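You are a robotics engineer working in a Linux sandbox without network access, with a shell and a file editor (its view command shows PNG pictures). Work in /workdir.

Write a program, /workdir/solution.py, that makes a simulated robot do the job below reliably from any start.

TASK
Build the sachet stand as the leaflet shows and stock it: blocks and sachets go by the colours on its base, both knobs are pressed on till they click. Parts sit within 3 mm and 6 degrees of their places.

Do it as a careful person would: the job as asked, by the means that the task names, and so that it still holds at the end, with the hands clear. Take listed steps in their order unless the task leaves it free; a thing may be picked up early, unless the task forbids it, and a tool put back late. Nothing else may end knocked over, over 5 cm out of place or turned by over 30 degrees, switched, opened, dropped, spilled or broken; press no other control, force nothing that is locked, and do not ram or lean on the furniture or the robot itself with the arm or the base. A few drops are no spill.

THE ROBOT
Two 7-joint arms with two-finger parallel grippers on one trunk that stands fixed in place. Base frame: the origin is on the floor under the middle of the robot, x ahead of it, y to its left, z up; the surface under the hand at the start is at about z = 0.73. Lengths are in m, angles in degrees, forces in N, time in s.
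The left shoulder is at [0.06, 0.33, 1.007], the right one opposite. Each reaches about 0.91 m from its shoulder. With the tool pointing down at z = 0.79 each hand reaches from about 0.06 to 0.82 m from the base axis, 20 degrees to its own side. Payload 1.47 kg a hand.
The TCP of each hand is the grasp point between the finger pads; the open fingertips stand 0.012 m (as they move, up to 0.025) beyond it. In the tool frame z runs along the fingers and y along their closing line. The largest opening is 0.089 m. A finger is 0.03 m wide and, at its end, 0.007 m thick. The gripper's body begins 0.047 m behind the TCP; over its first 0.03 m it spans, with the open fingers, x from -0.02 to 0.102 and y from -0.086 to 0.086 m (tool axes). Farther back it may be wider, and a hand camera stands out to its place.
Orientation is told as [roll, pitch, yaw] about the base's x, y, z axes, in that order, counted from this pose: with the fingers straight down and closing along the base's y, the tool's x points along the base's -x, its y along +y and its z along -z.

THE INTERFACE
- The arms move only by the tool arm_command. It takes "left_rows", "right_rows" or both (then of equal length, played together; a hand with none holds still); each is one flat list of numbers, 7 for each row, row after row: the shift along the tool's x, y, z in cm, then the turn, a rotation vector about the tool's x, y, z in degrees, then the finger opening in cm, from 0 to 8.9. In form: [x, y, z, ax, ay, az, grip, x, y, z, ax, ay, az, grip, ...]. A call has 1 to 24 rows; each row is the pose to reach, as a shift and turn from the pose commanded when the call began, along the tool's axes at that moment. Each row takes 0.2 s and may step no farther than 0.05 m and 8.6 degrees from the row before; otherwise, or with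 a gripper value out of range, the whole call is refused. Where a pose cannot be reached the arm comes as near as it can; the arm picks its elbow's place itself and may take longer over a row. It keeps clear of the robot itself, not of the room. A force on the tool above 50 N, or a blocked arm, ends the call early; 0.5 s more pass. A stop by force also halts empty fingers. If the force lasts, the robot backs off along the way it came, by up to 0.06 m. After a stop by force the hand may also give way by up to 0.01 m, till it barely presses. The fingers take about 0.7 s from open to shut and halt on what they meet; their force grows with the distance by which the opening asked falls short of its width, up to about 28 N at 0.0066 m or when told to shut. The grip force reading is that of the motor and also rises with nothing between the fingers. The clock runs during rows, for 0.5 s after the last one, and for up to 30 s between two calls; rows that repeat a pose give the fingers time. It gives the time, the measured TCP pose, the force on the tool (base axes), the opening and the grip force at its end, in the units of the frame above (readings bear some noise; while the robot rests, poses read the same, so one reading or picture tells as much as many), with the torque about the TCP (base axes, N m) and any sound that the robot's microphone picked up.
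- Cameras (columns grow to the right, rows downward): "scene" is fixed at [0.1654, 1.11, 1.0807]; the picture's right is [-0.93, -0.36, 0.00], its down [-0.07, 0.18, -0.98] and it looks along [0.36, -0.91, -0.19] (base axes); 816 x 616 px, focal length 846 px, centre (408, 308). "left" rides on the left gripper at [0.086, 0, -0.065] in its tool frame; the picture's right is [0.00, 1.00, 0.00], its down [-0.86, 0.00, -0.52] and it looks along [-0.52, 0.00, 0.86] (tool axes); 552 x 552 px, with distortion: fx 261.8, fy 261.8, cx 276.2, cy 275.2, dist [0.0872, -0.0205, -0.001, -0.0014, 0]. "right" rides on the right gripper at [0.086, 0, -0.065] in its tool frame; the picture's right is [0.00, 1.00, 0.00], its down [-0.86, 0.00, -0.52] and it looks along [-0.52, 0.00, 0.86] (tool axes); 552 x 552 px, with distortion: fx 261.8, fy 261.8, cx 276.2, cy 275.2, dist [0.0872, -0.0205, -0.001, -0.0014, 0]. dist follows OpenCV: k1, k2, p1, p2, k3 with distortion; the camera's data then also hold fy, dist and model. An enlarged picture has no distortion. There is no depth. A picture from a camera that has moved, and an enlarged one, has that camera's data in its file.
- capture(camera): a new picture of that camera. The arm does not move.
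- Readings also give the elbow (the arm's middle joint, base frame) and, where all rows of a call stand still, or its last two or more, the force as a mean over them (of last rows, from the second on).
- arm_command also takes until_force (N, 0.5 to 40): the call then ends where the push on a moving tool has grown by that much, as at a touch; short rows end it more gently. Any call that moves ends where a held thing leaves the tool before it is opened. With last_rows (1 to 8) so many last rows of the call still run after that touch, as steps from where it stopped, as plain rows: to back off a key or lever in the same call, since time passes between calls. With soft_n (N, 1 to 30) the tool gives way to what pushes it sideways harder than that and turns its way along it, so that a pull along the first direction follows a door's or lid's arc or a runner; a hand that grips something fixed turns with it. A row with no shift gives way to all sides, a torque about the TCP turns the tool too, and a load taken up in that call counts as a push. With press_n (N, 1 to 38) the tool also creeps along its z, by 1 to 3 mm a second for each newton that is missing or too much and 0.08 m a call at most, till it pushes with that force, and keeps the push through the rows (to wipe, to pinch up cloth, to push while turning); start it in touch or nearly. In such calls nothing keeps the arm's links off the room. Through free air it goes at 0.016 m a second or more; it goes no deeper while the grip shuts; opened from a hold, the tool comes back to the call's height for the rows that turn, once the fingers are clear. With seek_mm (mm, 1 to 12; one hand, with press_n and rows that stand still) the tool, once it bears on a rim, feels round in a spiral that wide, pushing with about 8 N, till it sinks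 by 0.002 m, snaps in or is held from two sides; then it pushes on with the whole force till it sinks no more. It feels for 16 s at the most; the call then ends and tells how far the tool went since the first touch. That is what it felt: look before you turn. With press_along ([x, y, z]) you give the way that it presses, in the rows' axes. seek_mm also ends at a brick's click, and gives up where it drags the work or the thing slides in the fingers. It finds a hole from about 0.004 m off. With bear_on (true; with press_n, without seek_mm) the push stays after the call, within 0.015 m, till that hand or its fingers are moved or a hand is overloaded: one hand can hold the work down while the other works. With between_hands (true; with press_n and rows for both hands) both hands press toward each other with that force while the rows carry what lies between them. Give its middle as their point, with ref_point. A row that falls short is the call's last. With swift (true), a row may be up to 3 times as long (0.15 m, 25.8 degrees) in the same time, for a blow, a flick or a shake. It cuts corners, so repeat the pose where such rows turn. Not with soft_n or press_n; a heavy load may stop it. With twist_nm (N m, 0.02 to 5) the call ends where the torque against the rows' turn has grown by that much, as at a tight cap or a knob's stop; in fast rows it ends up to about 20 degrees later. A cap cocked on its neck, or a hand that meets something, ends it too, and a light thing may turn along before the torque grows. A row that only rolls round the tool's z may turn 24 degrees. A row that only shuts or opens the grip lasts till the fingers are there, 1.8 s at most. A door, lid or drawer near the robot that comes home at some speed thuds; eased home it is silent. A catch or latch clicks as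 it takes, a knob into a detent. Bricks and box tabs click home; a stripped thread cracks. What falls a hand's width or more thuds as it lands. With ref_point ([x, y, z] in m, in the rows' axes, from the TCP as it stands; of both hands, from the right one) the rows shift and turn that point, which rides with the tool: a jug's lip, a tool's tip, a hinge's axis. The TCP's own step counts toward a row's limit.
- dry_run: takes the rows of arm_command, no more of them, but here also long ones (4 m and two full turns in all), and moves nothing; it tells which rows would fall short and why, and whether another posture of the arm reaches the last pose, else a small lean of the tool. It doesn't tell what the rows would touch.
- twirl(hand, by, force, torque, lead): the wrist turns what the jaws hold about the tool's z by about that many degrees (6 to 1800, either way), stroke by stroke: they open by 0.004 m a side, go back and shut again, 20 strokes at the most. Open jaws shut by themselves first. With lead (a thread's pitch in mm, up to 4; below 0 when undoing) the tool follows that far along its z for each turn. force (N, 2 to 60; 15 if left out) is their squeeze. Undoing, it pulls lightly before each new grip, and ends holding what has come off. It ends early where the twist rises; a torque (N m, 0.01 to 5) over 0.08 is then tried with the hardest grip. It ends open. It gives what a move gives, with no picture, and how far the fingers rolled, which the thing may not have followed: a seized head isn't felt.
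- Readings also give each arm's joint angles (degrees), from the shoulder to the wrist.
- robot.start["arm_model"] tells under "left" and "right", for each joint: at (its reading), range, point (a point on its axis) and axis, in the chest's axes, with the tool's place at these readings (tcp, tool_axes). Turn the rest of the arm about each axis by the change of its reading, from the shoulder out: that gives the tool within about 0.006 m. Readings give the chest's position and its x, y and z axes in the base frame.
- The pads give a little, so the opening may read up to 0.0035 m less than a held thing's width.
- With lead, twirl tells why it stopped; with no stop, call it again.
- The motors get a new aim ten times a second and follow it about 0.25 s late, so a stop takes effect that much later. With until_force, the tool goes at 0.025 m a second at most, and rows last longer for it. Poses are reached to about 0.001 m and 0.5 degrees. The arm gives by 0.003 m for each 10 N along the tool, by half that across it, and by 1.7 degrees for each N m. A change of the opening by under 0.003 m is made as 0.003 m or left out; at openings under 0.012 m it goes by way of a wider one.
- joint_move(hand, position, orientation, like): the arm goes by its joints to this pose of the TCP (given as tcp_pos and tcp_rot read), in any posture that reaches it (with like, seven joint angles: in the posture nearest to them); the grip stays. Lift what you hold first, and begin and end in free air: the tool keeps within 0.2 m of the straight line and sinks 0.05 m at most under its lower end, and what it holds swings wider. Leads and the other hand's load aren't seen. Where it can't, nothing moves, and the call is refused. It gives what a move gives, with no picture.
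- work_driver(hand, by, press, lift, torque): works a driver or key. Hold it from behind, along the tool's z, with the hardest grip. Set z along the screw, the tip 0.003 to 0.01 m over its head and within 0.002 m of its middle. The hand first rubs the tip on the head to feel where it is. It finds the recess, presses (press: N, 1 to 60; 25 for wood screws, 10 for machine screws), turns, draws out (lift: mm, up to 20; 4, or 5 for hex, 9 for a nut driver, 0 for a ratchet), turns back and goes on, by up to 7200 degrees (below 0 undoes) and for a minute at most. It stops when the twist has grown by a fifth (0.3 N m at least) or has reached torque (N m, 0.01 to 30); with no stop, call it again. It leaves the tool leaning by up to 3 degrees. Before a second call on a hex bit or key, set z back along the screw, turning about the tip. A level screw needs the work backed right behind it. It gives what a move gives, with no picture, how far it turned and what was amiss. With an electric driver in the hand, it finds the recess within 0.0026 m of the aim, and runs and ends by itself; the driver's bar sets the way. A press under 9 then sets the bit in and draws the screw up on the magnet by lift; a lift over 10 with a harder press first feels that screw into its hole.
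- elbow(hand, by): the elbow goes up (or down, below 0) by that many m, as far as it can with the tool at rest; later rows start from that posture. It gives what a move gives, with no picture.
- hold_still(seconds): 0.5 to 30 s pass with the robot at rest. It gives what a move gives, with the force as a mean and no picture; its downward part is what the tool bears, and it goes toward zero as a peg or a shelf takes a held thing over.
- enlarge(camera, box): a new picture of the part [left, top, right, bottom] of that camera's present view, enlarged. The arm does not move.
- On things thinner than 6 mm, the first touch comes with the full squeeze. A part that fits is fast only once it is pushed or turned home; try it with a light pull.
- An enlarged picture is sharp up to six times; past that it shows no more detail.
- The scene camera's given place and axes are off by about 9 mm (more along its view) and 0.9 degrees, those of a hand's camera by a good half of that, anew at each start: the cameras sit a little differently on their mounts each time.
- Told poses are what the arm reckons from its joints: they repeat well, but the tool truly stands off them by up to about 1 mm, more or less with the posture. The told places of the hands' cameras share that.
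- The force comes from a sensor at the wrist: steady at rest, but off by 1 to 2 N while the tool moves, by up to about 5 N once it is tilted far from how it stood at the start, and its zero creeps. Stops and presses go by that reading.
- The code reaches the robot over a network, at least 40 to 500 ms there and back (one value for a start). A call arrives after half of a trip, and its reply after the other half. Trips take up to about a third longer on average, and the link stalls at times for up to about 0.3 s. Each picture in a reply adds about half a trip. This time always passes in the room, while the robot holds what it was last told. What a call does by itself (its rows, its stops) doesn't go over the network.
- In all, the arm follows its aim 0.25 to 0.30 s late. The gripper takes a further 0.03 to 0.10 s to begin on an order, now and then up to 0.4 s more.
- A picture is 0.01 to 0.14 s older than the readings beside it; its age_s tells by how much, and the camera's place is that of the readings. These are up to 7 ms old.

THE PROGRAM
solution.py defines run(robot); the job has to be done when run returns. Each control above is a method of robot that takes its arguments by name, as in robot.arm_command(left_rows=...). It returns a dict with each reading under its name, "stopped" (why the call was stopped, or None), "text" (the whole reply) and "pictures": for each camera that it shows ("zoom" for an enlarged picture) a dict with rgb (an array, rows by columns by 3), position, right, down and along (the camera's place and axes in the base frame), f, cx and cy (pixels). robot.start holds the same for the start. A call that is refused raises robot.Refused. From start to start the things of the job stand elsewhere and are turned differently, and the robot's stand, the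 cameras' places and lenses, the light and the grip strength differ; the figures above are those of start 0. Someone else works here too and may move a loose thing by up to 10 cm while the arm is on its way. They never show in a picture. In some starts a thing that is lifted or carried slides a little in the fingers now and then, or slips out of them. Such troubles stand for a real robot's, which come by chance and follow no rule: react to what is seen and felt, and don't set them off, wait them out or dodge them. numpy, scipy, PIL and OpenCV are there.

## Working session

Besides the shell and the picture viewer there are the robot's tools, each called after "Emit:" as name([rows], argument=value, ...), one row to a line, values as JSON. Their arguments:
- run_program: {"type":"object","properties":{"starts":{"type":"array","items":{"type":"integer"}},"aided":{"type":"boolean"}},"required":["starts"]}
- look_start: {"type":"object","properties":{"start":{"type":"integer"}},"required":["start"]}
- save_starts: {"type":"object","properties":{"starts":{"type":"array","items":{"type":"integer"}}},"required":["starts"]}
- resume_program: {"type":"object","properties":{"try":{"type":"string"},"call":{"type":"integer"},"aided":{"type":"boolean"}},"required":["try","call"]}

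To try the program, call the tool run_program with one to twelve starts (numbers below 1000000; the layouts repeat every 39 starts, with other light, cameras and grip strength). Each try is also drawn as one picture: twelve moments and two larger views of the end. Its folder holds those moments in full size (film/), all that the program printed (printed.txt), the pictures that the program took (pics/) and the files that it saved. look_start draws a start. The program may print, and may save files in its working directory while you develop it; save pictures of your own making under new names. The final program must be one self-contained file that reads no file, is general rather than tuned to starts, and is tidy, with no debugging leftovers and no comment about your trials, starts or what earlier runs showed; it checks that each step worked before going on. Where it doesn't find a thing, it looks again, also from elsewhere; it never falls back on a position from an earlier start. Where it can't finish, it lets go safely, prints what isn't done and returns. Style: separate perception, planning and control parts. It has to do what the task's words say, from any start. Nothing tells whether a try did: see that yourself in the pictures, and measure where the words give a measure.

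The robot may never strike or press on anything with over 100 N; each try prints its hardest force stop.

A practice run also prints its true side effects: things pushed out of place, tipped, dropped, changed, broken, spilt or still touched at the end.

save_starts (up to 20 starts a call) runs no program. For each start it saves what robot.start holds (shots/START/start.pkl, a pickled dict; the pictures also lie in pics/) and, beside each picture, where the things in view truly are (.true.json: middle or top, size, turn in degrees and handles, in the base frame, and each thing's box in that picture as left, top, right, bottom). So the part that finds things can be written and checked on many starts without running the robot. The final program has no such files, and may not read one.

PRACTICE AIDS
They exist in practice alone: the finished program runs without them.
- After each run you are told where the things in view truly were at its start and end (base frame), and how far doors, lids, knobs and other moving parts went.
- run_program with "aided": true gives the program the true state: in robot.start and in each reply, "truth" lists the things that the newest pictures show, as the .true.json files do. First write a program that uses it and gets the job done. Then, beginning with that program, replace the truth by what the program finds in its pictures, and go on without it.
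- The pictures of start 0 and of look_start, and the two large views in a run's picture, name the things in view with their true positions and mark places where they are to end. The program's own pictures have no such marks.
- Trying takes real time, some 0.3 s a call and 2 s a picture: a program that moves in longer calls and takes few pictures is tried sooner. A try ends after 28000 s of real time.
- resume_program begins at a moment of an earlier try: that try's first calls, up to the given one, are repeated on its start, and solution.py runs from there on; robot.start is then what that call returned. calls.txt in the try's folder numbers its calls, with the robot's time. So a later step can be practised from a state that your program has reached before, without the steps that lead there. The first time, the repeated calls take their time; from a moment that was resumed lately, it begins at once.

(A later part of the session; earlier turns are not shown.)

```bash
cd /workdir; cat src/42_search.py src/45_scene.py
```

```text
# ----------------------------------------------------------------------------
# Perception, part 3: finding a part that has fallen, however it lies.
# ----------------------------------------------------------------------------

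DEPTHS = TABLE + np.r_[-2:70:0.8, 70:210:1.2]
SLANTS = np.radians(np.arange(-72, 73, 9))


def painted(view, tint):
    """Where the picture shows that tint."""
    return likeness(tint_of(view.tone, np.percentile(view.tone[::8, ::8, 1], 60)), tint) > 0.1


def resemblance(views, thing, others):
    """The share of the thing's visible surface that has its tint."""
    corners = apply(thing.world, thing.shape.wire)
    inner = (corners + np.random.default_rng(0).permutation(corners)) / 2
    hits = [painted(view, thing.tint)[tuple(view.project(inner[view.shows(inner, others)]).astype(int).T[::-1])] for view in views]
    return np.concatenate([*hits, np.zeros(20)]).mean()


def right_way_up(views, thing, bodies):
    """From -1 to 1: whether the part's marks are lighter than the places where they would be if it were upside down."""
    marks = thing.kind.marks
    pair = apply(thing.world, marks), apply(thing.world, marks * (1, 1, -1) + thing.shape.high[2] * UP)
    lighter = [np.zeros(5)]
    for view in views if len(marks) else ():
        here, there = (lookup(view.tone, view.project(points)[None])[0].mean(1) for points in pair)
        lighter.append((here - there)[view.shows(pair[0], bodies) & view.shows(pair[1], bodies)])
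    return np.tanh(np.concatenate(lighter).mean() / 0.15)


class Crests:
    """The thin edges of a view.  Each spans a plane with the eye."""

    def __init__(self, view):
        slope = np.gradient(view.tone, axis=1) + 1j * np.gradient(view.tone, axis=0)
        doubled = ndimage.gaussian_filter((slope ** 2).mean(2), 0.7)
        size, across = np.sqrt(np.abs(doubled)).astype(np.float32), np.exp(0.5j * np.angle(doubled))
        across, pixels = np.dstack([across.real, across.imag]), np.dstack(np.meshgrid(*map(np.arange, view.size)))
        ahead, behind = (lookup(size, pixels + side * across) for side in (1, -1))
        crest = (size > ahead) & (size >= behind) & (size > 1.2 * view.grain + 0.006)
        crest &= size > 0.3 * ndimage.maximum_filter(size, 7)
        crest[0, 0] = True
        centred = pixels + across * ((ahead - behind) / np.maximum(4 * size - 2 * ahead - 2 * behind, 1e-9))[..., None]
        self.view, self.eye, self.pixels = view, view.T[:3, 3], centred[crest]
        self.rays = unit(view.rays(self.pixels))
        self.planes = unit(np.cross(self.rays, view.rays(self.pixels + across[crest][:, ::-1] * (1, -1))))
        self.away, nearest = ndimage.distance_transform_edt(~crest, return_indices=True)
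        self.nearest = (np.cumsum(crest) - 1).reshape(crest.shape)[tuple(nearest)]

    def vouch(self, points):
        """How well each point lies on an edge of this view, and that edge's plane."""
        column, row = np.rint(self.view.project(points)).clip(0, self.view.size - 1).astype(int).T
        planes = self.planes[self.nearest[row, column]]
        miss = ((points - self.eye) * planes).sum(1)
        return (self.away[row, column] < 3) * np.exp(-0.5 * (miss / 0.8) ** 2), planes


def edge_cloud(views, tint, bodies):
    """Points on edges by that tint that the views agree on, off the table and the bodies, and the edges' directions."""
    crests, found = [Crests(view) for view in views], []
    for own in crests:
        beside = ndimage.maximum_filter(ndimage.minimum_filter(painted(own.view, tint), 3), 23)
        chosen = np.flatnonzero(beside[tuple(own.pixels.astype(int).clip(0, own.view.size - 1).T[::-1])])
        chosen = chosen[::len(chosen) // 3000 + 1]
        rays, planes = own.rays[chosen], own.planes[chosen]
        points = own.eye + (rays[:, None] * ((DEPTHS - own.eye[2]) / rays[:, 2:])[..., None]).reshape(-1, 3)
        votes = [other.vouch(points) for other in crests if other is not own]
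        likely = np.flatnonzero(sum(weight for weight, _ in votes) > 1.7)
        ray = likely // len(DEPTHS)
        ways = np.stack([np.cross(rays, planes), rays], axis=1)[ray].transpose(0, 2, 1) @ [np.cos(SLANTS), np.sin(SLANTS)]
        agreed = sum(weight[likely, None] * np.exp(-0.5 * ((plane[likely, None] @ ways)[:, 0] / 0.09) ** 2)
                     for weight, plane in votes)
        points, ways = points[likely], np.take_along_axis(ways, agreed.argmax(1)[:, None, None], 2)[..., 0]
        height = points[:, 2] - TABLE
        for body in bodies:
            height = np.minimum(height, body.shape.distances(apply(inv(body.world), points), 2.0))
        score = agreed.max(1) * np.where(height < -3, 0, np.where(height < 1.5, 1.25, 1))
        order = np.lexsort((-score, ray))
        best = order[np.unique(ray[order], return_index=True)[1]]
        best = best[(score[best] > 0.9 + 0.33 * len(votes)) & (height[best] >= 1.5)]
        found.append(np.c_[points[best], ways[best]])
    return np.hsplit(np.vstack(found), 2)


def straight_runs(points, ways, count):
    """Frames on the longest straight edges of the cloud, with z along them."""
    def members(point, way):
        offsets = points - point
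        return ((np.linalg.norm(np.cross(offsets, way), axis=1) < 1.5 + 0.05 * np.abs(offsets @ way))
                & (np.abs(offsets @ way) < 35) & (np.abs(ways @ way) > 0.94))

    runs = [members(point, way) for point, way in zip(points[::3], ways[::3])]
    unused, frames = np.ones(len(points), bool), []
    while runs and len(frames) < count:
        run = max(runs, key=lambda r: (r & unused).sum())
        if (run & unused).sum() < 6:
            break
        unused &= ~run
        middle = points[run].mean(0)
        frames.append(along(middle, np.linalg.svd(points[run] - middle, full_matrices=False)[2][0]))
    return frames


def along(point, way):
    T, x = shift(*point), unit(np.cross(way, np.eye(3)[np.abs(way).argmin()]))
    T[:3, :3] = np.c_[x, np.cross(way, x), way]
    return T


@functools.lru_cache(maxsize=None)
def edge_distances(shape):
    """The distance from the shape's edges for each millimetre cube in and around it."""
    clear = np.ones((shape.high - shape.low).astype(int) + 25, bool)
    for step in (-1, 0, 1):
        clear[tuple(np.rint(shape.points + step * shape.tangents - shape.low + 12).astype(int).T)] = False
    return ndimage.distance_transform_edt(clear).astype(np.float32)


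def explained(shape, backs, points, width):
    """How many of the points lie on the shape's edges, for each of the inverse poses."""
    field = edge_distances(shape)
    local = (backs[:, :3].astype(np.float32) @ np.c_[points, np.ones(len(points))].T.astype(np.float32))
    cells = (local + (12.5 - shape.low)[:, None].astype(np.float32)).astype(np.int32)
    nearness = np.exp(-0.5 * (field / width) ** 2).ravel()
    return nearness[np.ravel_multi_index(tuple(cells.transpose(1, 0, 2)), field.shape, mode="clip")].sum(1)


def fallen_poses(thing, views, bodies, count=8):
    """The poses in which the thing best explains the edges that the bodies do not."""
    shape, (points, ways) = thing.shape, edge_cloud(views, thing.tint, bodies)
    random = np.random.default_rng(0)
    half = shape.points[:, 1] * 1e-3 + shape.points[:, 0] >= 0
    anchors = np.array([along(point, side * way) for point, way in zip(shape.points[half], shape.tangents[half])
                        for side in (1, -1)])
    spins = np.array([pose(yaw=angle) for angle in np.arange(0, 360, np.clip(400 / shape.radius, 5, 12))])
    found = []
    for frame in straight_runs(points, ways, 10):
        near = random.permutation(points[np.linalg.norm(points - frame[:3, 3], axis=1) < 2 * shape.radius])
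        backs = (anchors[:, None] @ (spins @ inv(frame))).reshape(-1, 4, 4)
        backs = backs[np.argsort(-explained(shape, backs, near[:120], 3.5))[:12]]
        for scale in (1.0, 0.6, 0.3, 0.15):
            nudges = scale * random.normal(size=(150, 6)) * np.repeat([2.5, 150 / shape.radius], 3)
            tries = shift(*shape.middle) @ np.array([np.eye(4), *map(twist, nudges)]) @ shift(*-shape.middle) @ backs[:, None]
            scores = explained(shape, tries.reshape(-1, 4, 4), near[:250], 1 + 2 * scale).reshape(len(backs), -1)
            backs = tries[np.arange(len(backs)), scores.argmax(1)]
        found += zip(explained(shape, backs, points, 1.2), map(inv, backs))
    return distinct([T for _, T in sorted(found, key=lambda f: -f[0])], shape)[:count]


def distinct(poses, shape):
    """The poses without those in which the shape stands as in an earlier one."""
    kept = []
    for T in poses:
        if all(np.linalg.norm(apply(T, shape.middle) - apply(other, shape.middle)) > 4 or T[:3, 2] @ other[:3, 2] < 0.99
               or abs(T[:3, 0] @ other[:3, 0]) < 0.99 and not isinstance(shape, Turned) for other in kept):
            kept.append(T)
    return kept


def upside_down(shape):
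    return shift(*shape.middle) @ pose(roll=180) @ shift(*-shape.middle)


def settled(shape, T):
    """The pose made exactly level, if the shape all but lies flat on the table."""
    if isinstance(shape, Turned) and 10 < lean(T) < 170:
        T = T @ pose(yaw=np.degrees(np.arctan2(T[2, 1], T[2, 0])))
    axis = T[:3, np.abs(T[2, :3]).argmax()]
    tilt = np.degrees(np.cross(axis, UP * np.sign(axis[2])))
    middle = apply(T, shape.middle)
    flat = shift(*middle) @ twist(np.r_[0, 0, 0, tilt]) @ shift(*-middle) @ T
    flat = raised(flat, TABLE - apply(flat, shape.corners)[:, 2].min())
    return flat if np.abs(apply(flat, shape.corners) - apply(T, shape.corners)).max() < 2.0 else T
# ----------------------------------------------------------------------------
# Perception, part 4: the scene as it is believed to be, and bringing it up to date.
# ----------------------------------------------------------------------------

ON_TABLE = (3, 3, 0.2, 0.05, 0.05, 3)
IN_RACK = (1.0, 0.6, 0.1, 2.0, 0.2, 0.7)
IN_FINGERS = (2.0, 0.8, 2.0, 0.5, 2.5, 0.5)
ANYHOW = (2, 2, 2, 3, 3, 3)
SLIDES = ((0, 0), (-3, 0), (4, 0), (9, 0), (16, 0), (4, 9), (4, -9))
SWINGS = tuple(itertools.product((-6, 2, 10), (-35, -26, -17, -9, 9, 17, 26, 35)))
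STAND_ERROR = (1.5, 1.5, 0, 0, 0, 0.6)
ARM_ERROR = (1.0, 1.0, 1.0, 0.15, 0.15, 0.15)
MOUNT_ERROR = (5, 5, 5, 0.7, 0.7, 0.7)
CONTENTS = {PLATE_RACK: PLATE_SLOTS, SACHET_RACK: [(SACHET, T) for T in SACHET_SLOTS]}
SEEN = 0.45


def fit(views, bodies, spreads, searches=(), widths=(0.8, 0.4, 0.2)):
    """Fit the frames in spreads; each (frame, spans) of searches is first sought widely."""
    prepare(bodies, spreads)
    for frame, spans in searches:
        hunt(views, bodies, frame, spans)
        frame.prior = frame.T.copy()
    refine(views, bodies, widths)


def levelled(T):
    return pose((T[0, 3], T[1, 3], TABLE), heading(T))


def seen(body, least=SEEN):
    return body.seen >= 20 and body.support >= least


class Scene:
    def __init__(self):
        self.things, self.scenery = [], []
        self.bare = np.zeros(GRID.shape[:2], bool)

    @property
    def bodies(self):
        return [t for t in self.things if not (t.lost and t.kind.grips)] + self.scenery

    def all(self, kind, colour=None):
        return [t for t in self.things if t.kind is kind and colour in (None, t.colour)]

    @property
    def base(self):
        return self.all(BASE)[0]

    def without(self, *things):
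        return [b for b in self.bodies if b not in things]

    def free_places(self, thing, near, count=3):
        """Places of bare table with room for the thing and the fingers, as close to near as may be."""
        radius = np.linalg.norm(thing.shape.high[:2]) + 12
        roomy = CELL * ndimage.distance_transform_edt(self.bare)[::5, ::5] > radius
        points = np.c_[GRID[::5, ::5][roomy], np.full(roomy.sum(), TABLE + 4)]
        for body in self.without(thing):
            points = points[body.shape.distance(apply(inv(body.world), points)) > radius + 15]
        places = []
        while len(points) and len(places) < count:
            places.append(points[np.linalg.norm(points[:, :2] - near, axis=1).argmin()])
            points = points[np.linalg.norm(points - places[-1], axis=1) > 70]
        return [shift(x, y, TABLE) for x, y, _ in places]

    def identify(self, views, kind, colour=None):
        """Find one more part of that kind standing on the table and add it to the scene; None if there is none."""
        room, tried, best = Room(self.bodies), [], (0.0, None)
        found = [s for view in views for s in sightings(view, kind, np.eye(4), [colour or kind.tint], 4)]
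        for score, T, _ in sorted(found, key=lambda s: -s[0]):
            if len(tried) == 6 or score < 0.12:
                break
            if any(gap(T, other)[0] < 8 for other in tried) or room.buries(apply(T, kind.shape.middle)):
                continue
            tried.append(T)
            for turn in (0, 180) if kind is PLATE_RACK else (0,):
                thing = Thing(kind, T @ pose(yaw=turn), colour=colour)
                group = [thing] + [Thing(k, slot, thing) for k, slot in CONTENTS.get(kind, ())]
                fit(views, self.bodies + group, {thing: ON_TABLE}, [(thing, (9, 9, 0, 0, 0, 4))], widths=(1.0, 0.5))
                support = sum(t.matched for t in group) / max(sum(t.seen for t in group), 40)
                if support >= SEEN:
                    best = max(best, (support * (0.5 + score), group), key=lambda b: b[0])
        if best[1] is None:
            return None
        self.things += best[1]
        return best[1][0]

    def calibrate(self, views):
        """Find how the cameras sit on their mounts, from pictures of the base out of several directions."""
        base, mounts = self.base, list(dict.fromkeys(v.mount for v in views))
        wide = [v for v in views if v.focal[0] < 300]
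        for view in wide:
            view.drift.T = np.eye(4)
        anchor = base.T.copy()
        for view in wide:
            base.T = anchor.copy()
            fit([view], [base], {base: ON_TABLE}, [(base, (22, 22, 10, 0, 0, 3))] * 2, widths=(1.0,))
            view.drift.T = inv(view.tool) @ anchor @ inv(base.T) @ view.tool
        base.T = anchor
        for widths in ((1.0, 0.6), (0.5, 0.3, 0.2)):
            prepare([base], {base: (20, 20, 0.4, 0.05, 0.05, 5)})
            for mount in mounts:
                mount.prior, mount.spread = np.eye(4), np.array(MOUNT_ERROR, float)
            for view in views:
                view.drift.prior, view.drift.spread = np.eye(4), np.array(ARM_ERROR) / 2
            refine(wide if widths[0] == 1.0 else views, [base], widths)
        for mount in mounts:
            mount.loosen(FIXED)
        base.T = levelled(base.T)
        return seen(base)

    def locate(self, views, thing, reach=6.0):
        """Bring the pose of a part that waits on the table or in its rack up to date.  Tells whether it is there."""
        root, bodies = thing.chain[-1], self.bodies
        contents = [t for t in self.things if t.parent is root]
        before = {frame: frame.T.copy() for frame in [root, *contents]}
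        footing = Frame(shift(*root.middle))
        root.attach(footing)
        prepare(bodies, {footing: ON_TABLE, **dict.fromkeys(contents, IN_RACK)})
        leaning = [t for t in contents if t.kind is SACHET]
        for sachet in leaning:
            sachet.sought = False
        hunt(views, bodies, footing, (reach, reach, 0, 0, 0, 4))
        footing.prior = footing.T.copy()
        for sachet in leaning:
            sachet.sought = True
            hunt(views, bodies, sachet, (1.5, 0.8, 0, 4.5, 0, 0), 2)
        refine(views, bodies)
        root.attach(None)
        if not seen(thing):
            for frame, T in before.items():
                frame.T = T
        return seen(thing)

    def plausible(self, views, thing, others):
        """Whether the thing may lie as it has been fitted: it shows, has its tint and is not sunk into anything."""
        plates = Room([t for t in others if t in self.things and not (t.kind.stands or thing.kind.stands)])
        return (seen(thing, 0.6) and plates.leeway([(thing.shape, np.eye(4))], thing.world, 1.0, -3.0) > -2.5
                and not Room(others).buries(thing.middle) and resemblance(views, thing, others) > 0.45)

    def recover(self, views, thing):
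        """Find a lost thing again, where it was or anywhere in the views.  Tells whether it shows."""
        wide, close = ([v for v in views if (v.focal[0] < 300) == is_wide] for is_wide in (True, False))
        for rack in self.all(SACHET_RACK):
            self.locate(close, rack, 2)
        group = [t for t in self.things if thing in t.chain]
        others, shape, was, parent = self.without(*group), thing.shape, thing.world, thing.parent
        starts = [T @ pose(yaw=180 * round(heading(inv(T) @ was) / 180)) for view in wide if thing.kind.stands
                  for _, T, _ in sightings(view, thing.kind, np.eye(4), [thing.tint], 2)]
        if thing.kind.grips:
            starts += [T @ flip for T in fallen_poses(thing, close, others) for flip in (np.eye(4), upside_down(shape))]
        spans, results = np.array(ANYHOW if thing.kind.grips else (8, 8, 0, 0, 0, 3)), []
        for T in distinct([was, *starts], shape):
            centre = Frame(T @ shift(*shape.middle))
            thing.attach(centre, T)
            fit(close, others + group, {centre: spans}, [(centre, spans)], (0.8, 0.4))
            if self.plausible(close, thing, others):
                evidence = sum(2 * t.matched - t.seen for t in group)
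                results.append((evidence * (1 + 0.25 * right_way_up(close, thing, others + group)), thing.world))
        thing.attach(parent, was)
        if results:
            T = max(results, key=lambda r: r[0])[1]
            thing.attach(parent if gap(T, was)[0] < 4 else None, settled(shape, T))
            thing.lost = False
        return not thing.lost

    def read_colour(self, views, thing):
        """The colour of a sachet, from the upper part of its faces."""
        face = [(x, y, z) for x in range(-27, 28, 3) for y in (-4.5, 4.5) for z in range(46, 78, 3)]
        prepare(self.bodies, {})
        return colour_at(views, apply(thing.world, face), self.bodies)

    def read_dots(self, views):
        """The colours of the dots in the base's pockets."""
        prepare(self.bodies, {})
        dots = [np.vstack([circle(x, 0, r, POCKET_FLOOR, 8) for r in (3, 7)]) for x in POCKETS]
        return [colour_at(views, apply(self.base.world, dot), self.without(self.base)) for dot in dots]

    def fit_stand(self, views, drift, mover, spread, starts, spans):
        """Fit the stand and the arms' drifts, and then whatever rides on the frame mover as well.

        The views of the watching arm place the stand; those of the working arm, whose drift is given, follow.
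        """
        base, bodies = self.base, self.bodies
        frame = [t for t in self.things if t.parent is base and t.kind is not SACHET and t is not mover]
        prepare(bodies, {base: STAND_ERROR, mover: spread, **{t: t.kind.slack for t in frame}})
        for view in views:
            view.drift.prior, view.drift.spread = np.eye(4), np.array(ARM_ERROR)
        for thing in self.things:
            thing.sought = thing is base or thing in frame
            thing.prior = thing.home if thing in frame else thing.prior
        steady = [v for v in views if v.drift is not drift]
        hunt(steady, bodies, base, (4, 4, 0, 0, 0, 1), 2, pull=0.03)
        refine(steady, bodies, (0.8, 0.4))
        hunt([v for v in views if v not in steady], bodies, drift, (2.5, 2.5, 2, 0, 0, 0), 2, pull=0.1)
        refine(views, bodies, (0.6, 0.3))
        for thing in self.things:
            thing.sought |= mover in thing.chain
        hunt_from(views, bodies, mover, starts, spans)
        refine(views, bodies, (0.4, 0.2))

    def hold_search(self, load, moves):
        """How loose a held part's pose is, the starts from which to seek it after these moves, and how widely."""
        hold = load.parent
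        down = -hold.world[2, :3] * [1, 0, 1]
        wobble = np.array((0, 0.2, 0, 1, 0, 1)) * (load.kind is SACHET)
        starts = [hold.T @ shift(*(slid * down)) @ pose(pitch=turn) for slid, turn in moves]
        return IN_FINGERS + 2.5 * wobble, starts, (5, 0, 5, 0, 5, 0) + 5 * wobble

    def measure(self, views, load):
        """Fit the stand and the held part, which may have slid in the fingers.  Tells whether that shows."""
        for moves in (SLIDES, SWINGS):
            self.fit_stand(views, load.parent.parent, load.parent, *self.hold_search(load, moves))
            if load.support > 0.85:
                break
        return seen(load)

    def gauge(self, views, load):
        """Fit a part that is held in mid-air, and the drift of the arm that holds it.  Tells whether it shows."""
        hold, drift = load.parent, load.parent.parent
        for moves in (SLIDES, SWINGS):
            spread, starts, spans = self.hold_search(load, moves)
            prepare(self.bodies, {hold: np.add(spread, (0, 0.5, 0, 1, 0, 1)), drift: ARM_ERROR})
            hunt_from(views, self.bodies, hold, starts, np.add(spans, (0, 1.5, 0, 2, 0, 2)))
            refine(views, self.bodies)
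            if load.support > 0.85:
                break
        return seen(load)

    def inspect(self, views, drift, thing):
        """Fit a part that has been let go on the stand.  Tells whether it shows."""
        starts = [thing.T, raised(thing.T, thing.kind.entry)]
        self.fit_stand(views, drift, thing, (1, 1, 2, 2, 1, 1), starts, (2, 2, 4, 4, 2, 0))
        return seen(thing)
```

```bash
cd /workdir; cat src/55_planning.py src/56_grasps.py src/58_leaflet.py
```

```text
# ----------------------------------------------------------------------------
# Planning, part 2: free room and routes.
# ----------------------------------------------------------------------------

ARM_RADIUS = 60.0
HOVER = 25.0
CEILING = 1130.0
SIDESTEPS = [shift()] + [pose(yaw=a) @ shift(6) @ pose(yaw=-a) for a in range(0, 360, 45)]


class Room:
    """The table and the bodies on it as they stand now, for measuring clearances."""

    def __init__(self, bodies):
        self.bodies = list(bodies)
        self.backs = [inv(b.world) for b in self.bodies]
        self.bounds = np.array([(b.corners.min(0), b.corners.max(0)) for b in self.bodies]).reshape(-1, 2, 3)

    def clearance(self, shape, T, limit):
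        """How far the shape at T keeps from the bodies, up to limit."""
        corners = apply(T, shape.corners)
        near = ((self.bounds[:, 0] < corners.max(0) + limit) & (self.bounds[:, 1] > corners.min(0) - limit)).all(1)
        for k in np.flatnonzero(near):
            other, relative = self.bodies[k].shape, self.backs[k] @ T
            limit = other.nearest(apply(relative, shape.wire), limit)
            limit = shape.nearest(apply(inv(relative), other.wire), limit) if limit > 0 else limit
            if limit <= 0:
                break
        return limit

    def buries(self, point):
        """Whether the point lies within one of the bodies."""
        return any(b.shape.distance(apply(back, [point]))[0] < 0 for b, back in zip(self.bodies, self.backs))

    def spares(self, arm, T):
        """Whether the wrist and the forearm keep off everything with the tool at T."""
        points = arm.forearm(T)
        return points[:, 2].min() > TABLE + ARM_RADIUS and all(
            body.shape.nearest(apply(back, points), ARM_RADIUS) >= ARM_RADIUS
            for body, back, (_, high) in zip(self.bodies, self.backs, self.bounds)
            if high[2] + ARM_RADIUS > points[:, 2].min())

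    def leeway(self, pieces, T, limit, floor=1.0):
        """How far the pieces (shape, pose in the tool) keep from the bodies with the tool at T, up to limit."""
        for shape, offset in pieces:
            if apply(T @ offset, shape.corners)[:, 2].min() < TABLE + floor:
                return -np.inf
            limit = self.clearance(shape, T @ offset, limit)
        return limit

    def free(self, pieces, poses, margin, floor=1.0):
        return all(self.leeway(pieces, T, margin, floor) >= margin for T in poses)


def line(A, B, step=12.0):
    length, angle = gap(A, B)
    count = int(max(length / step, angle / 8)) + 1
    return [blend(A, B, k / count) for k in range(1, count + 1)]


def sweep(A, B, turn):
    """Poses from A to B that turn about the vertical by turn, so that an upright load stays upright."""
    unturned = pose(yaw=-turn) @ B
    count = int(max(np.linalg.norm(B[:3, 3] - A[:3, 3]) / 30, (abs(turn) + gap(A, unturned)[1]) / 8)) + 1
    poses = []
    for s in np.arange(1, count + 1) / count:
        T = pose(yaw=s * turn) @ blend(A, unturned, s)
        T[:3, 3] = (1 - s) * A[:3, 3] + s * B[:3, 3]
        poses.append(T)
    return poses


def climb(arm, room, pieces, T):
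    """Poses that rise from T as far as they can, and shy away from what they pass."""
    poses, least = [T], room.leeway(pieces, T, 3.0, -3.0) - 0.5
    while T[2, 3] < CEILING:
        above, best = arm.pulled_in(raised(T, 12), min(25.0, arm.spare_reach(T) + 4)), -np.inf
        for aside in SIDESTEPS:
            leeway = room.leeway(pieces, aside @ above, 8.0, -3.0)
            if leeway > best + 0.5:
                T, best = aside @ above, leeway
            if best > 7.5:
                break
        if best < least:
            break
        poses.append(T)
    return poses


def thinned(poses):
    """The path without the poses that lie straight between their neighbours."""
    kept = [poses[0]]
    for T, after in zip(poses[1:], poses[2:]):
        if unit(T[:3, 3] - kept[-1][:3, 3]) @ unit(after[:3, 3] - T[:3, 3]) < 0.995:
            kept.append(T)
    return kept + poses[1:][-1:]


def route(arm, room, pieces, start, joints, goal):
    """A path of tool poses that rises, crosses over everything and comes down to goal; or None."""
    R = goal[:3, :3] @ start[:3, :3].T
    turn = np.degrees(np.arctan2(R[1, 0] - R[0, 1], R[0, 0] + R[1, 1]))
    climbs = [climb(arm, room, pieces, T) for T in (start, goal)]
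    for margin, way in itertools.product((22, 10), (turn, turn - np.copysign(360, turn))):
        for level in np.arange(min(start[2, 3], goal[2, 3]), CEILING + 20, 24.0):
            up, down = (poses[:1 + sum(T[2, 3] < level for T in poses[1:])] for poses in climbs)
            across = [arm.pulled_in(T, 25) for T in sweep(up[-1], down[-1], way)[:-1]]
            probes = across[len(across) // 2:] + across[:len(across) // 2] + [up[-1], down[-1]]
            if room.free(pieces, probes, margin, 2 * margin) and all(room.spares(arm, T) for T in across):
                path = thinned(up)[1:] + across + thinned(down[::-1])
                if arm.follow(joints, path)[1] > 4:
                    return path
                break
    return None


# ----------------------------------------------------------------------------
# Planning, part 3: how to hold a part, and how to pass it from hand to hand.
# ----------------------------------------------------------------------------

FAIR, LAST_RESORT = 14.0, 40.0
MEETING_PLACES = ((430, 0, 1030), (480, 0, 1100))


class Grasp:
    """A way to hold a part: the tool's pose in the part's frame, and what speaks against it."""

    def __init__(self, kind, T, width, bite, cost=0.0, style=None):
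        self.kind, self.T, self.width, self.bite, self.cost, self.style = kind, T, width, bite, cost, style

    def possible(self):
        """Whether the part fits under the gripper's body, between its links and between its open pads."""
        part = Room([Body(self.kind.shape, np.eye(4))])
        return all(part.clearance(gripper_shape(self.width + 8, pads), self.T, least) >= least
                   for pads, least in ((False, 5.9), (True, 1.5)))

    @property
    def pinch(self):
        """The frame, in the tool's, about which the part turns if it slips."""
        return shift(z=fingertip(self.width) - min(self.bite, 16) / 2)

    def backed_off(self, by):
        return self.T @ shift(z=-by)

    def opened(self, by):
        return min(self.width + by, FULLY_OPEN)


def pinched_section(shape, middle, axis, width, plane):
    """The points, in the plane midway between the pads, at which the pads would both bear."""
    reach = np.ceil(shape.radius) + 30
    cells = middle + np.mgrid[-reach:reach, -reach:reach].reshape(2, -1).T @ plane
    cells = cells[((cells > shape.low - 0.1) & (cells < shape.high + 0.1)).all(1)]
    inner = width / 2 - 1 if width > 10 else 0
    return cells[np.all([(shape.distance(cells + side * inner * axis) < 0.05)
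                         & (shape.distance(cells + side * (width / 2 + 1.5) * axis) > 0) for side in (1, -1)], axis=0)]


@functools.lru_cache(maxsize=None)
def grasps(kind):
    shape, found = kind.shape, []
    for axis, width, asides, bites, *height in kind.grips:
        axis = np.array(axis)
        top = np.array(ACROSS) if axis[2] else UP
        side = np.cross(top, axis)
        section = pinched_section(shape, np.array([0, 0, *(height or shape.middle[2:])]), axis, width, [side, top])
        centre = section.mean(0)
        angles = range(0, 360, 15) if axis[2] else [*range(-60, 65, 5), *range(75, 300, 15)]
        for angle, aside in itertools.product(np.radians(angles), {sign * a for a in asides for sign in (1, -1)}):
            z = np.sin(angle) * side - np.cos(angle) * top
            x = np.cross(axis, z)
            strip = section[np.abs((section - centre) @ x - aside) < 15] - centre
            for bite in bites if len(strip) else ():
                tip = (strip @ z).min() + bite
                held = strip[(strip @ z < tip) & (strip @ z > tip - 40)]
                cost = 250 / len(held) + abs(held.mean(0) @ side) / 25 + 3 / bite
                for sign in (1, -1) if abs(held.mean(0) @ x - aside) < 11.5 else ():
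                    T = shift(*(centre + aside * x + (tip - fingertip(width)) * z))
                    T[:3, :3] = np.c_[sign * x, sign * axis, z]
                    found.append(Grasp(kind, T, width, bite, cost, (width, bite, aside, round(angle / 0.5))))
    return found


def strain(spare):
    """The cost of working with so little reach to spare."""
    return np.where(spare < 5, np.inf, (np.clip(70 - spare, 0, None) / 30) ** 2 + 25 / np.maximum(spare, 5))


class Site:
    """A pose at which a part is to be taken or let go, and which it leaves or reaches by rise, straight up or down."""

    TAKING = ((18, 0.0), (11, 0.4), (7, 1.5))
    LEAVING = ((12, 0.0), (7, 0.2))

    def __init__(self, room, T, rise, openings, cost=0.0, drops=(0,)):
        self.room, self.T, self.rise, self.openings, self.cost, self.drops = room, T, rise, openings, cost, drops
        self.fingers, self.arms = functools.cache(self.fingers), functools.cache(self.arms)

    def estimate(self, hand, tools):
        """The cost of the tilt and of the stretch, for each of the tool's poses in the part's frame."""
        spare = np.minimum(*(hand.arm.spare_reach(raised(self.T, up) @ tools) for up in (0, self.rise)))
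        tilt = np.degrees(np.arccos(np.clip(-(self.T @ tools)[..., 2, 2], -1, 1)))
        return np.where(tilt < 63, self.cost + (tilt / 31) ** 2 + strain(spare), np.inf)

    def squeeze(self, opening, poses):
        """The cost of passing close by the things around."""
        least = 6.0
        for T in poses:
            least = self.room.leeway([(gripper_shape(opening), np.eye(4))], T, least, 0.7)
            if least < 0.4:
                return np.inf
        return ((6 - least) / 4) ** 2

    def fingers(self, grasp):
        """The cost of finding room for the fingers, their best opening, and how far above the site they let go."""
        for drop in self.drops if grasp.possible else ():
            T = raised(self.T, drop)
            shut = self.squeeze(grasp.width, [raised(T, up) @ grasp.T for up in np.linspace(0, self.rise, 4)])
            way = [T @ grasp.backed_off(by) for by in np.linspace(0, grasp.bite + 12, 4)]
            best = (np.inf, 0)
            for extra, cost in self.openings if np.isfinite(shut) else ():
                if best[0] > max(cost, shut):
                    best = min(best, (cost + max(shut, self.squeeze(grasp.opened(extra), way)), grasp.opened(extra)))
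            if np.isfinite(best[0]):
                return best[0] + drop / 8, best[1], drop
        return np.inf, None, 0

    def arms(self, hand, grasp):
        """The cost of coming near the joints' ends; infinite where the arm cannot do it."""
        arm, T = hand.arm, self.T @ grasp.T
        partner = Room([Body(gripper_shape(FULLY_OPEN), hand.partner.berth)])
        if partner.clearance(gripper_shape(FULLY_OPEN), raised(T, 80), 40) < 40 or not self.room.spares(arm, T):
            return np.inf
        joints = arm.easy_posture(T)
        if joints is None or arm.follow(joints, [raised(T, self.rise)])[1] < 6:
            return np.inf
        return max(0.0, abs(joints[6]) - 110) / 40


def taken_at(thing):
    """The pose in which the closing fingers leave a part: one that leans in its rack is set upright."""
    return thing.world if thing.parent is None else upright(thing.world, thing.shape.high[2] - 15)


def lift_for(kind):
    return max(20.0, kind.entry + 4)


def sources(room, thing):
    """The sites at which the thing may be taken; a sachet may be tipped a little in its slot."""
    tips = (0, -3, 3) if thing.kind is SACHET and thing.parent else (0,)
    return [Site(room, taken_at(thing) @ shift(z=26) @ pose(roll=tip) @ shift(z=-26), lift_for(thing.kind), Site.TAKING,
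                 2.0 * bool(tip)) for tip in tips]


def seats(room, kind, T):
    """The sites at which a part may be let go on the stand; a rail slides the last bit by itself."""
    return [Site(room, T @ pose(yaw=turn), kind.entry + 8, Site.LEAVING, drops=(0, 3, 7) if kind is RAIL else (0,))
            for turn in kind.turns]


class Plan:
    """How one hand holds a part, and the sites at which it takes it or lets it go."""

    def __init__(self, hand, grasp, sites, cost):
        self.hand, self.grasp, self.sites, self.cost = hand, grasp, sites, cost


def plans(hands, options, *choices, shunned=(), limit=FAIR, varied=False):
    """Yield the Plans that hold a part in one of these ways at one site out of each choice, the cheapest first.

    The hands and orientations in shunned cost more; with varied, each hand comes with each style of grasp only once.
    """
    tools, queue, styles = np.array([g.T for g in options]), [], set()
    for hand in hands:
        own = np.array([g.cost for g in options])
        for T in (T for other, T in shunned if other is hand):
            own += 1.5 * (np.einsum("nij,ij->n", tools[:, :3, :3], T[:3, :3]) > 2.9)
        estimates = {site: site.estimate(hand, tools) for choice in choices for site in choice}
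        for sites in itertools.product(*choices):
            total = own + sum(estimates[site] for site in sites)
            queue += [(total[k], hand, options[k], sites) for k in np.flatnonzero(total < limit)]
    queue = [(cost, 0, k, *rest) for k, (cost, *rest) in enumerate(queue)]
    heapq.heapify(queue)
    while queue:
        cost, stage, k, hand, grasp, sites = heapq.heappop(queue)
        if varied and (hand, grasp.style) in styles:
            continue
        if stage == 2 * len(sites):
            styles.add((hand, grasp.style))
            yield Plan(hand, grasp, sites, cost)
            continue
        site = sites[stage % len(sites)]
        cost += site.fingers(grasp)[0] if stage < len(sites) else site.arms(hand, grasp)
        if cost < limit:
            heapq.heappush(queue, (cost, stage + 1, k, hand, grasp, sites))


def elbow_room(given, taken):
    """How far the grippers keep apart, up to 8, while one hand comes and takes a part and the other goes."""
    least = 8.0
    for still, moving in ((given, taken), (taken, given)):
        other = Room([Body(gripper_shape(still.width), still.T)])
        for opening, by in [(moving.width, 0), *((moving.opened(14), by) for by in (0, 15, 40))]:
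            least = other.clearance(gripper_shape(opening), moving.backed_off(by), least) if least > 0 else least
    return least


def takers(given, options):
    """Yield the options that leave the two grippers room, each with the cost of their closeness."""
    other, back = gripper_shape(given.width), inv(given.T)
    for start in range(0, len(options), 200):
        batch = options[start:start + 200]
        corners = np.array([apply(back @ g.T, np.resize(gripper_shape(g.width).corners, (96, 3))) for g in batch])
        apart = other.distances(corners.reshape(-1, 3), 2.0).reshape(len(batch), -1).min(1) >= 1.9
        for taken in itertools.compress(batch, apart):
            if taken.possible and (room := elbow_room(given, taken)) >= 1.9:
                yield taken, (8 - room) ** 2 / 12


def meetings(room, giver, given, taken):
    """Yield poses of the part in mid-air at which both hands can hold it, each from its own side."""
    holds = {giver: given, giver.partner: taken}
    left, right = (holds[hand].T for hand in sorted(holds, key=lambda hand: -hand.arm.shoulder[1]))
    y = unit(apply(left, -200 * UP) - apply(right, -200 * UP))
    ahead = left[:3, 2] + right[:3, 2] + 0.01 * left[:3, 0] + 0.003 * left[:3, 1]
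    x = unit(ahead - (ahead @ y) * y)
    between = shift(*(left[:3, 3] + right[:3, 3]) / 2)
    between[:3, :3] = np.c_[x, y, np.cross(x, y)]
    pitches = (60, 30, 90, 0) + ((120, -30, 150, -60, 180, -90, 210, -120) if np.linalg.norm(ahead) < 0.7 else ())
    for place, pitch in itertools.product(MEETING_PLACES, pitches):
        T = pose(place, pitch=pitch) @ inv(between)
        pieces = [(given.kind.shape, np.eye(4)), *((gripper_shape(g.width), g.T) for g in holds.values())]
        if room.free(pieces, [T], 40) and all(
                room.spares(hand.arm, T @ g.T) and hand.arm.easy_posture(T @ g.backed_off(by), 15) is not None
                for hand, g in holds.items() for by in (0, g.bite + 50)):
            yield T


class Passing:
    """Plans how a part gets to one of the goals by way of the other hand."""

    def __init__(self, room, hands, kind, goals):
        self.room, self.goals = room, goals
        self.any = sorted(grasps(kind), key=lambda g: g.cost)
        own, tools = np.array([g.cost for g in self.any]), np.array([g.T for g in self.any])
        costs = {hand: own + np.min([site.estimate(hand, tools) for site in goals], axis=0) for hand in hands}
        self.final = {hand: [self.any[k] for k in np.argsort(cost) if cost[k] < FAIR] for hand, cost in costs.items()}

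    def offers(self, giver, given, twice):
        """Yield (cost, the other hand's grasp, the meeting place); with twice that hand has to give the part back."""
        taker = giver.partner
        for taken, cost in itertools.islice(takers(given, self.any if twice else self.final[taker]), 8 if twice else 150):
            if twice:
                onward = next((taken.cost + back[0] for back in self.offers(taker, taken, False)), None)
            else:
                onward = next((plan.cost for plan in plans([taker], [taken], self.goals)), None)
            for T in itertools.islice(meetings(self.room, giver, given, taken), onward is not None):
                yield cost + onward, taken, T

    def best(self, holds):
        """The best of the Plans to begin with, the other hand's grasp and the meeting place; or None."""
        holds = list(itertools.islice(holds, 150))
        for twice, count in ((False, 150), (True, 20)):
            least, best = np.inf, None
            for hold in holds[:count]:
                for cost, taken, T in itertools.islice(self.offers(hold.hand, hold.grasp, twice), 5 * (hold.cost + 1 < least)):
                    if hold.cost + cost < least:
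                        least, best = hold.cost + cost, (hold, taken, T)
            if best:
                return best
        return None


def hover(hand, site):
    """The tool's pose with its load well above a seat."""
    return hand.arm.pulled_in(hand.pose_for(raised(site.T, hand.load.kind.entry + HOVER)), 8)
# ----------------------------------------------------------------------------
# Planning, part 4: the leaflet's steps, and where to look from.
# ----------------------------------------------------------------------------

class Step:
    """One part to be fitted: its place on the base, and the earlier steps whose parts receive it."""

    def __init__(self, kind, T, colour=None, rests_on=(), span=30.0):
        self.kind, self.T, self.colour, self.rests_on, self.span = kind, T, colour, list(rests_on), span
        self.thing, self.done, self.presses = None, False, 0

    def __str__(self):
        return f"{self.colour} {self.kind.name}" if self.colour else self.kind.name

    @property
    def contacts(self):
        """The two points, in the seat's frame, where the part's foot first meets the stand."""
        return np.array([(-self.span, 0, self.kind.entry), (self.span, 0, self.kind.entry)], float)

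    def seat(self, base):
        """Where the part has to go, given how the parts that receive it stand."""
        if not self.rests_on:
            return base.world @ self.T
        ends = (self.rests_on[0], self.rests_on[-1])
        a, b = (apply(inv(self.T) @ end.thing.T @ inv(end.T) @ self.T, point) for end, point in zip(ends, self.contacts))
        yaw = np.degrees(np.arctan2(b[1] - a[1], b[0] - a[0]))
        return base.world @ self.T @ pose((*(a + b)[:2] / 2, 0), yaw)

    def nearest_turn(self, seat, T):
        """The turn about its upright axis that takes the part at T nearest to the seat's heading."""
        yaw = heading(inv(seat) @ T)
        return pose(yaw=yaw if self.kind is KNOB else 180 * round(yaw / 180))

    def takes(self, thing):
        return thing.kind is self.kind and thing.colour == self.colour

    def seated(self, base, thing):
        """Whether the thing sits in this step's place; a knob may still wait for its press, a sachet lean in its slot."""
        seat = self.seat(base)
        miss = untwist(inv(seat @ self.nearest_turn(seat, thing.world)) @ thing.world)
        return (np.linalg.norm(miss[:2]) < (4.5 if self.kind is SACHET else 2.8)
                and abs(miss[2]) < (7 if self.kind is KNOB else 2)
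                and np.linalg.norm(miss[3:]) < (9 if self.kind in (SACHET, KNOB) else 4))

    def accept(self, base, thing):
        """Make the thing a part of the stand."""
        thing.attach(base)
        thing.home = self.T @ self.nearest_turn(self.T, thing.T)
        self.thing, self.done = thing, self.kind is not KNOB

    def trials(self):
        """For each fresh look, the offsets at which to feel for the opening; a sachet turns in the fingers if it is rubbed."""
        if self.kind is SACHET:
            return [[(x, 0)] for x in (0, 0, 1.3, -1.3, 2.2, -2.2)]
        spiral = [(0.6 + 0.14 * k) * np.array([np.cos(2.4 * k + 0.9), np.sin(2.4 * k + 0.9)]) for k in range(9)]
        return [[(0, 0)] + [way * self.kind.feel * aside for aside in spiral] for way in (1, -1, 1.4)]


def leaflet_steps(dots):
    blocks = [Step(BLOCK, pose((x, 0, POCKET_FLOOR), 90), colour) for x, colour in zip(POCKETS, dots)]
    sachets = [Step(SACHET, block.T @ shift(0, y, 4), block.colour, [block]) for block in blocks for y in (13.5, -13.5)]
    boards = [Step(BOARD, pose((x, 0, 6), 90)) for x in (-105, 105)]
    rails = [Step(RAIL, shift(0, y, 16), None, boards, 105) for y in (42, -42)]
    bar = Step(BAR, shift(0, 0, 141), None, boards, 105)
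    knobs = [Step(KNOB, board.T @ shift(z=147), None, [board], 7) for board in boards]
    return [*blocks, *sachets, *boards, *rails, bar, *knobs, Step(SIGN, shift(0, 0, 145), None, [bar], 45)]


def aimed(target, distance, yaw, pitch):
    """The tool pose of that yaw and pitch whose camera looks at the target from that far."""
    T = tool_pose((0, 0, 0), yaw, pitch)
    return shift(*(np.asarray(target) - apply(T @ CAMERA, distance * UP))) @ T


def outward(arm):
    return np.sign(arm.shoulder[1])


def overhead(arm, x, y):
    """A pose for looking straight down on that place of the table."""
    bearing = np.degrees(np.arctan2(y - arm.shoulder[1], x - arm.shoulder[0]))
    return arm.pulled_in(aimed((x, y, TABLE), 440, 180 + bearing / 2, 25), 30)


def ring_poses(arm, x, y):
    """For each of five sides, the poses from which to look down on that place, the best first."""
    target = shift(x, y, TABLE + 20)
    bearing = np.degrees(np.arctan2(y - arm.shoulder[1], x - arm.shoulder[0]))
    above = aimed((0, 0, 0), 370, 180 + bearing / 2, 31)
    for side in bearing + np.arange(36, 360, 72):
        options = (arm.pulled_in(target @ pose(yaw=side, pitch=tilt) @ pose(yaw=spin - side) @ raised(above, higher), 25)
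                   for tilt, higher in ((24, 0), (14, 50)) for spin in (0, -60, 60))
        yield [T for T in options if arm.easy_posture(T) is not None]


def calibration_poses(arm, base):
    target = base.middle
    bearing = np.degrees(np.arctan2(*(target - arm.shoulder)[1::-1]))
    return [arm.pulled_in(aimed(target, 390, bearing + outward(arm) * turn, pitch), 30)
            for turn, pitch in ((95, 8), (180, 25), (265, 8))]


def watch_pose(arm, base):
    """Where the idle hand waits: beside the stand, out of the way, with its camera on it."""
    for azimuth in range(50, 95, 5):
        T = aimed(base.middle + 145 * UP, 445, -outward(arm) * azimuth, -37)
        if (T @ CAMERA)[0, 3] > 300:
            break
    return arm.pulled_in(T, 30)
```

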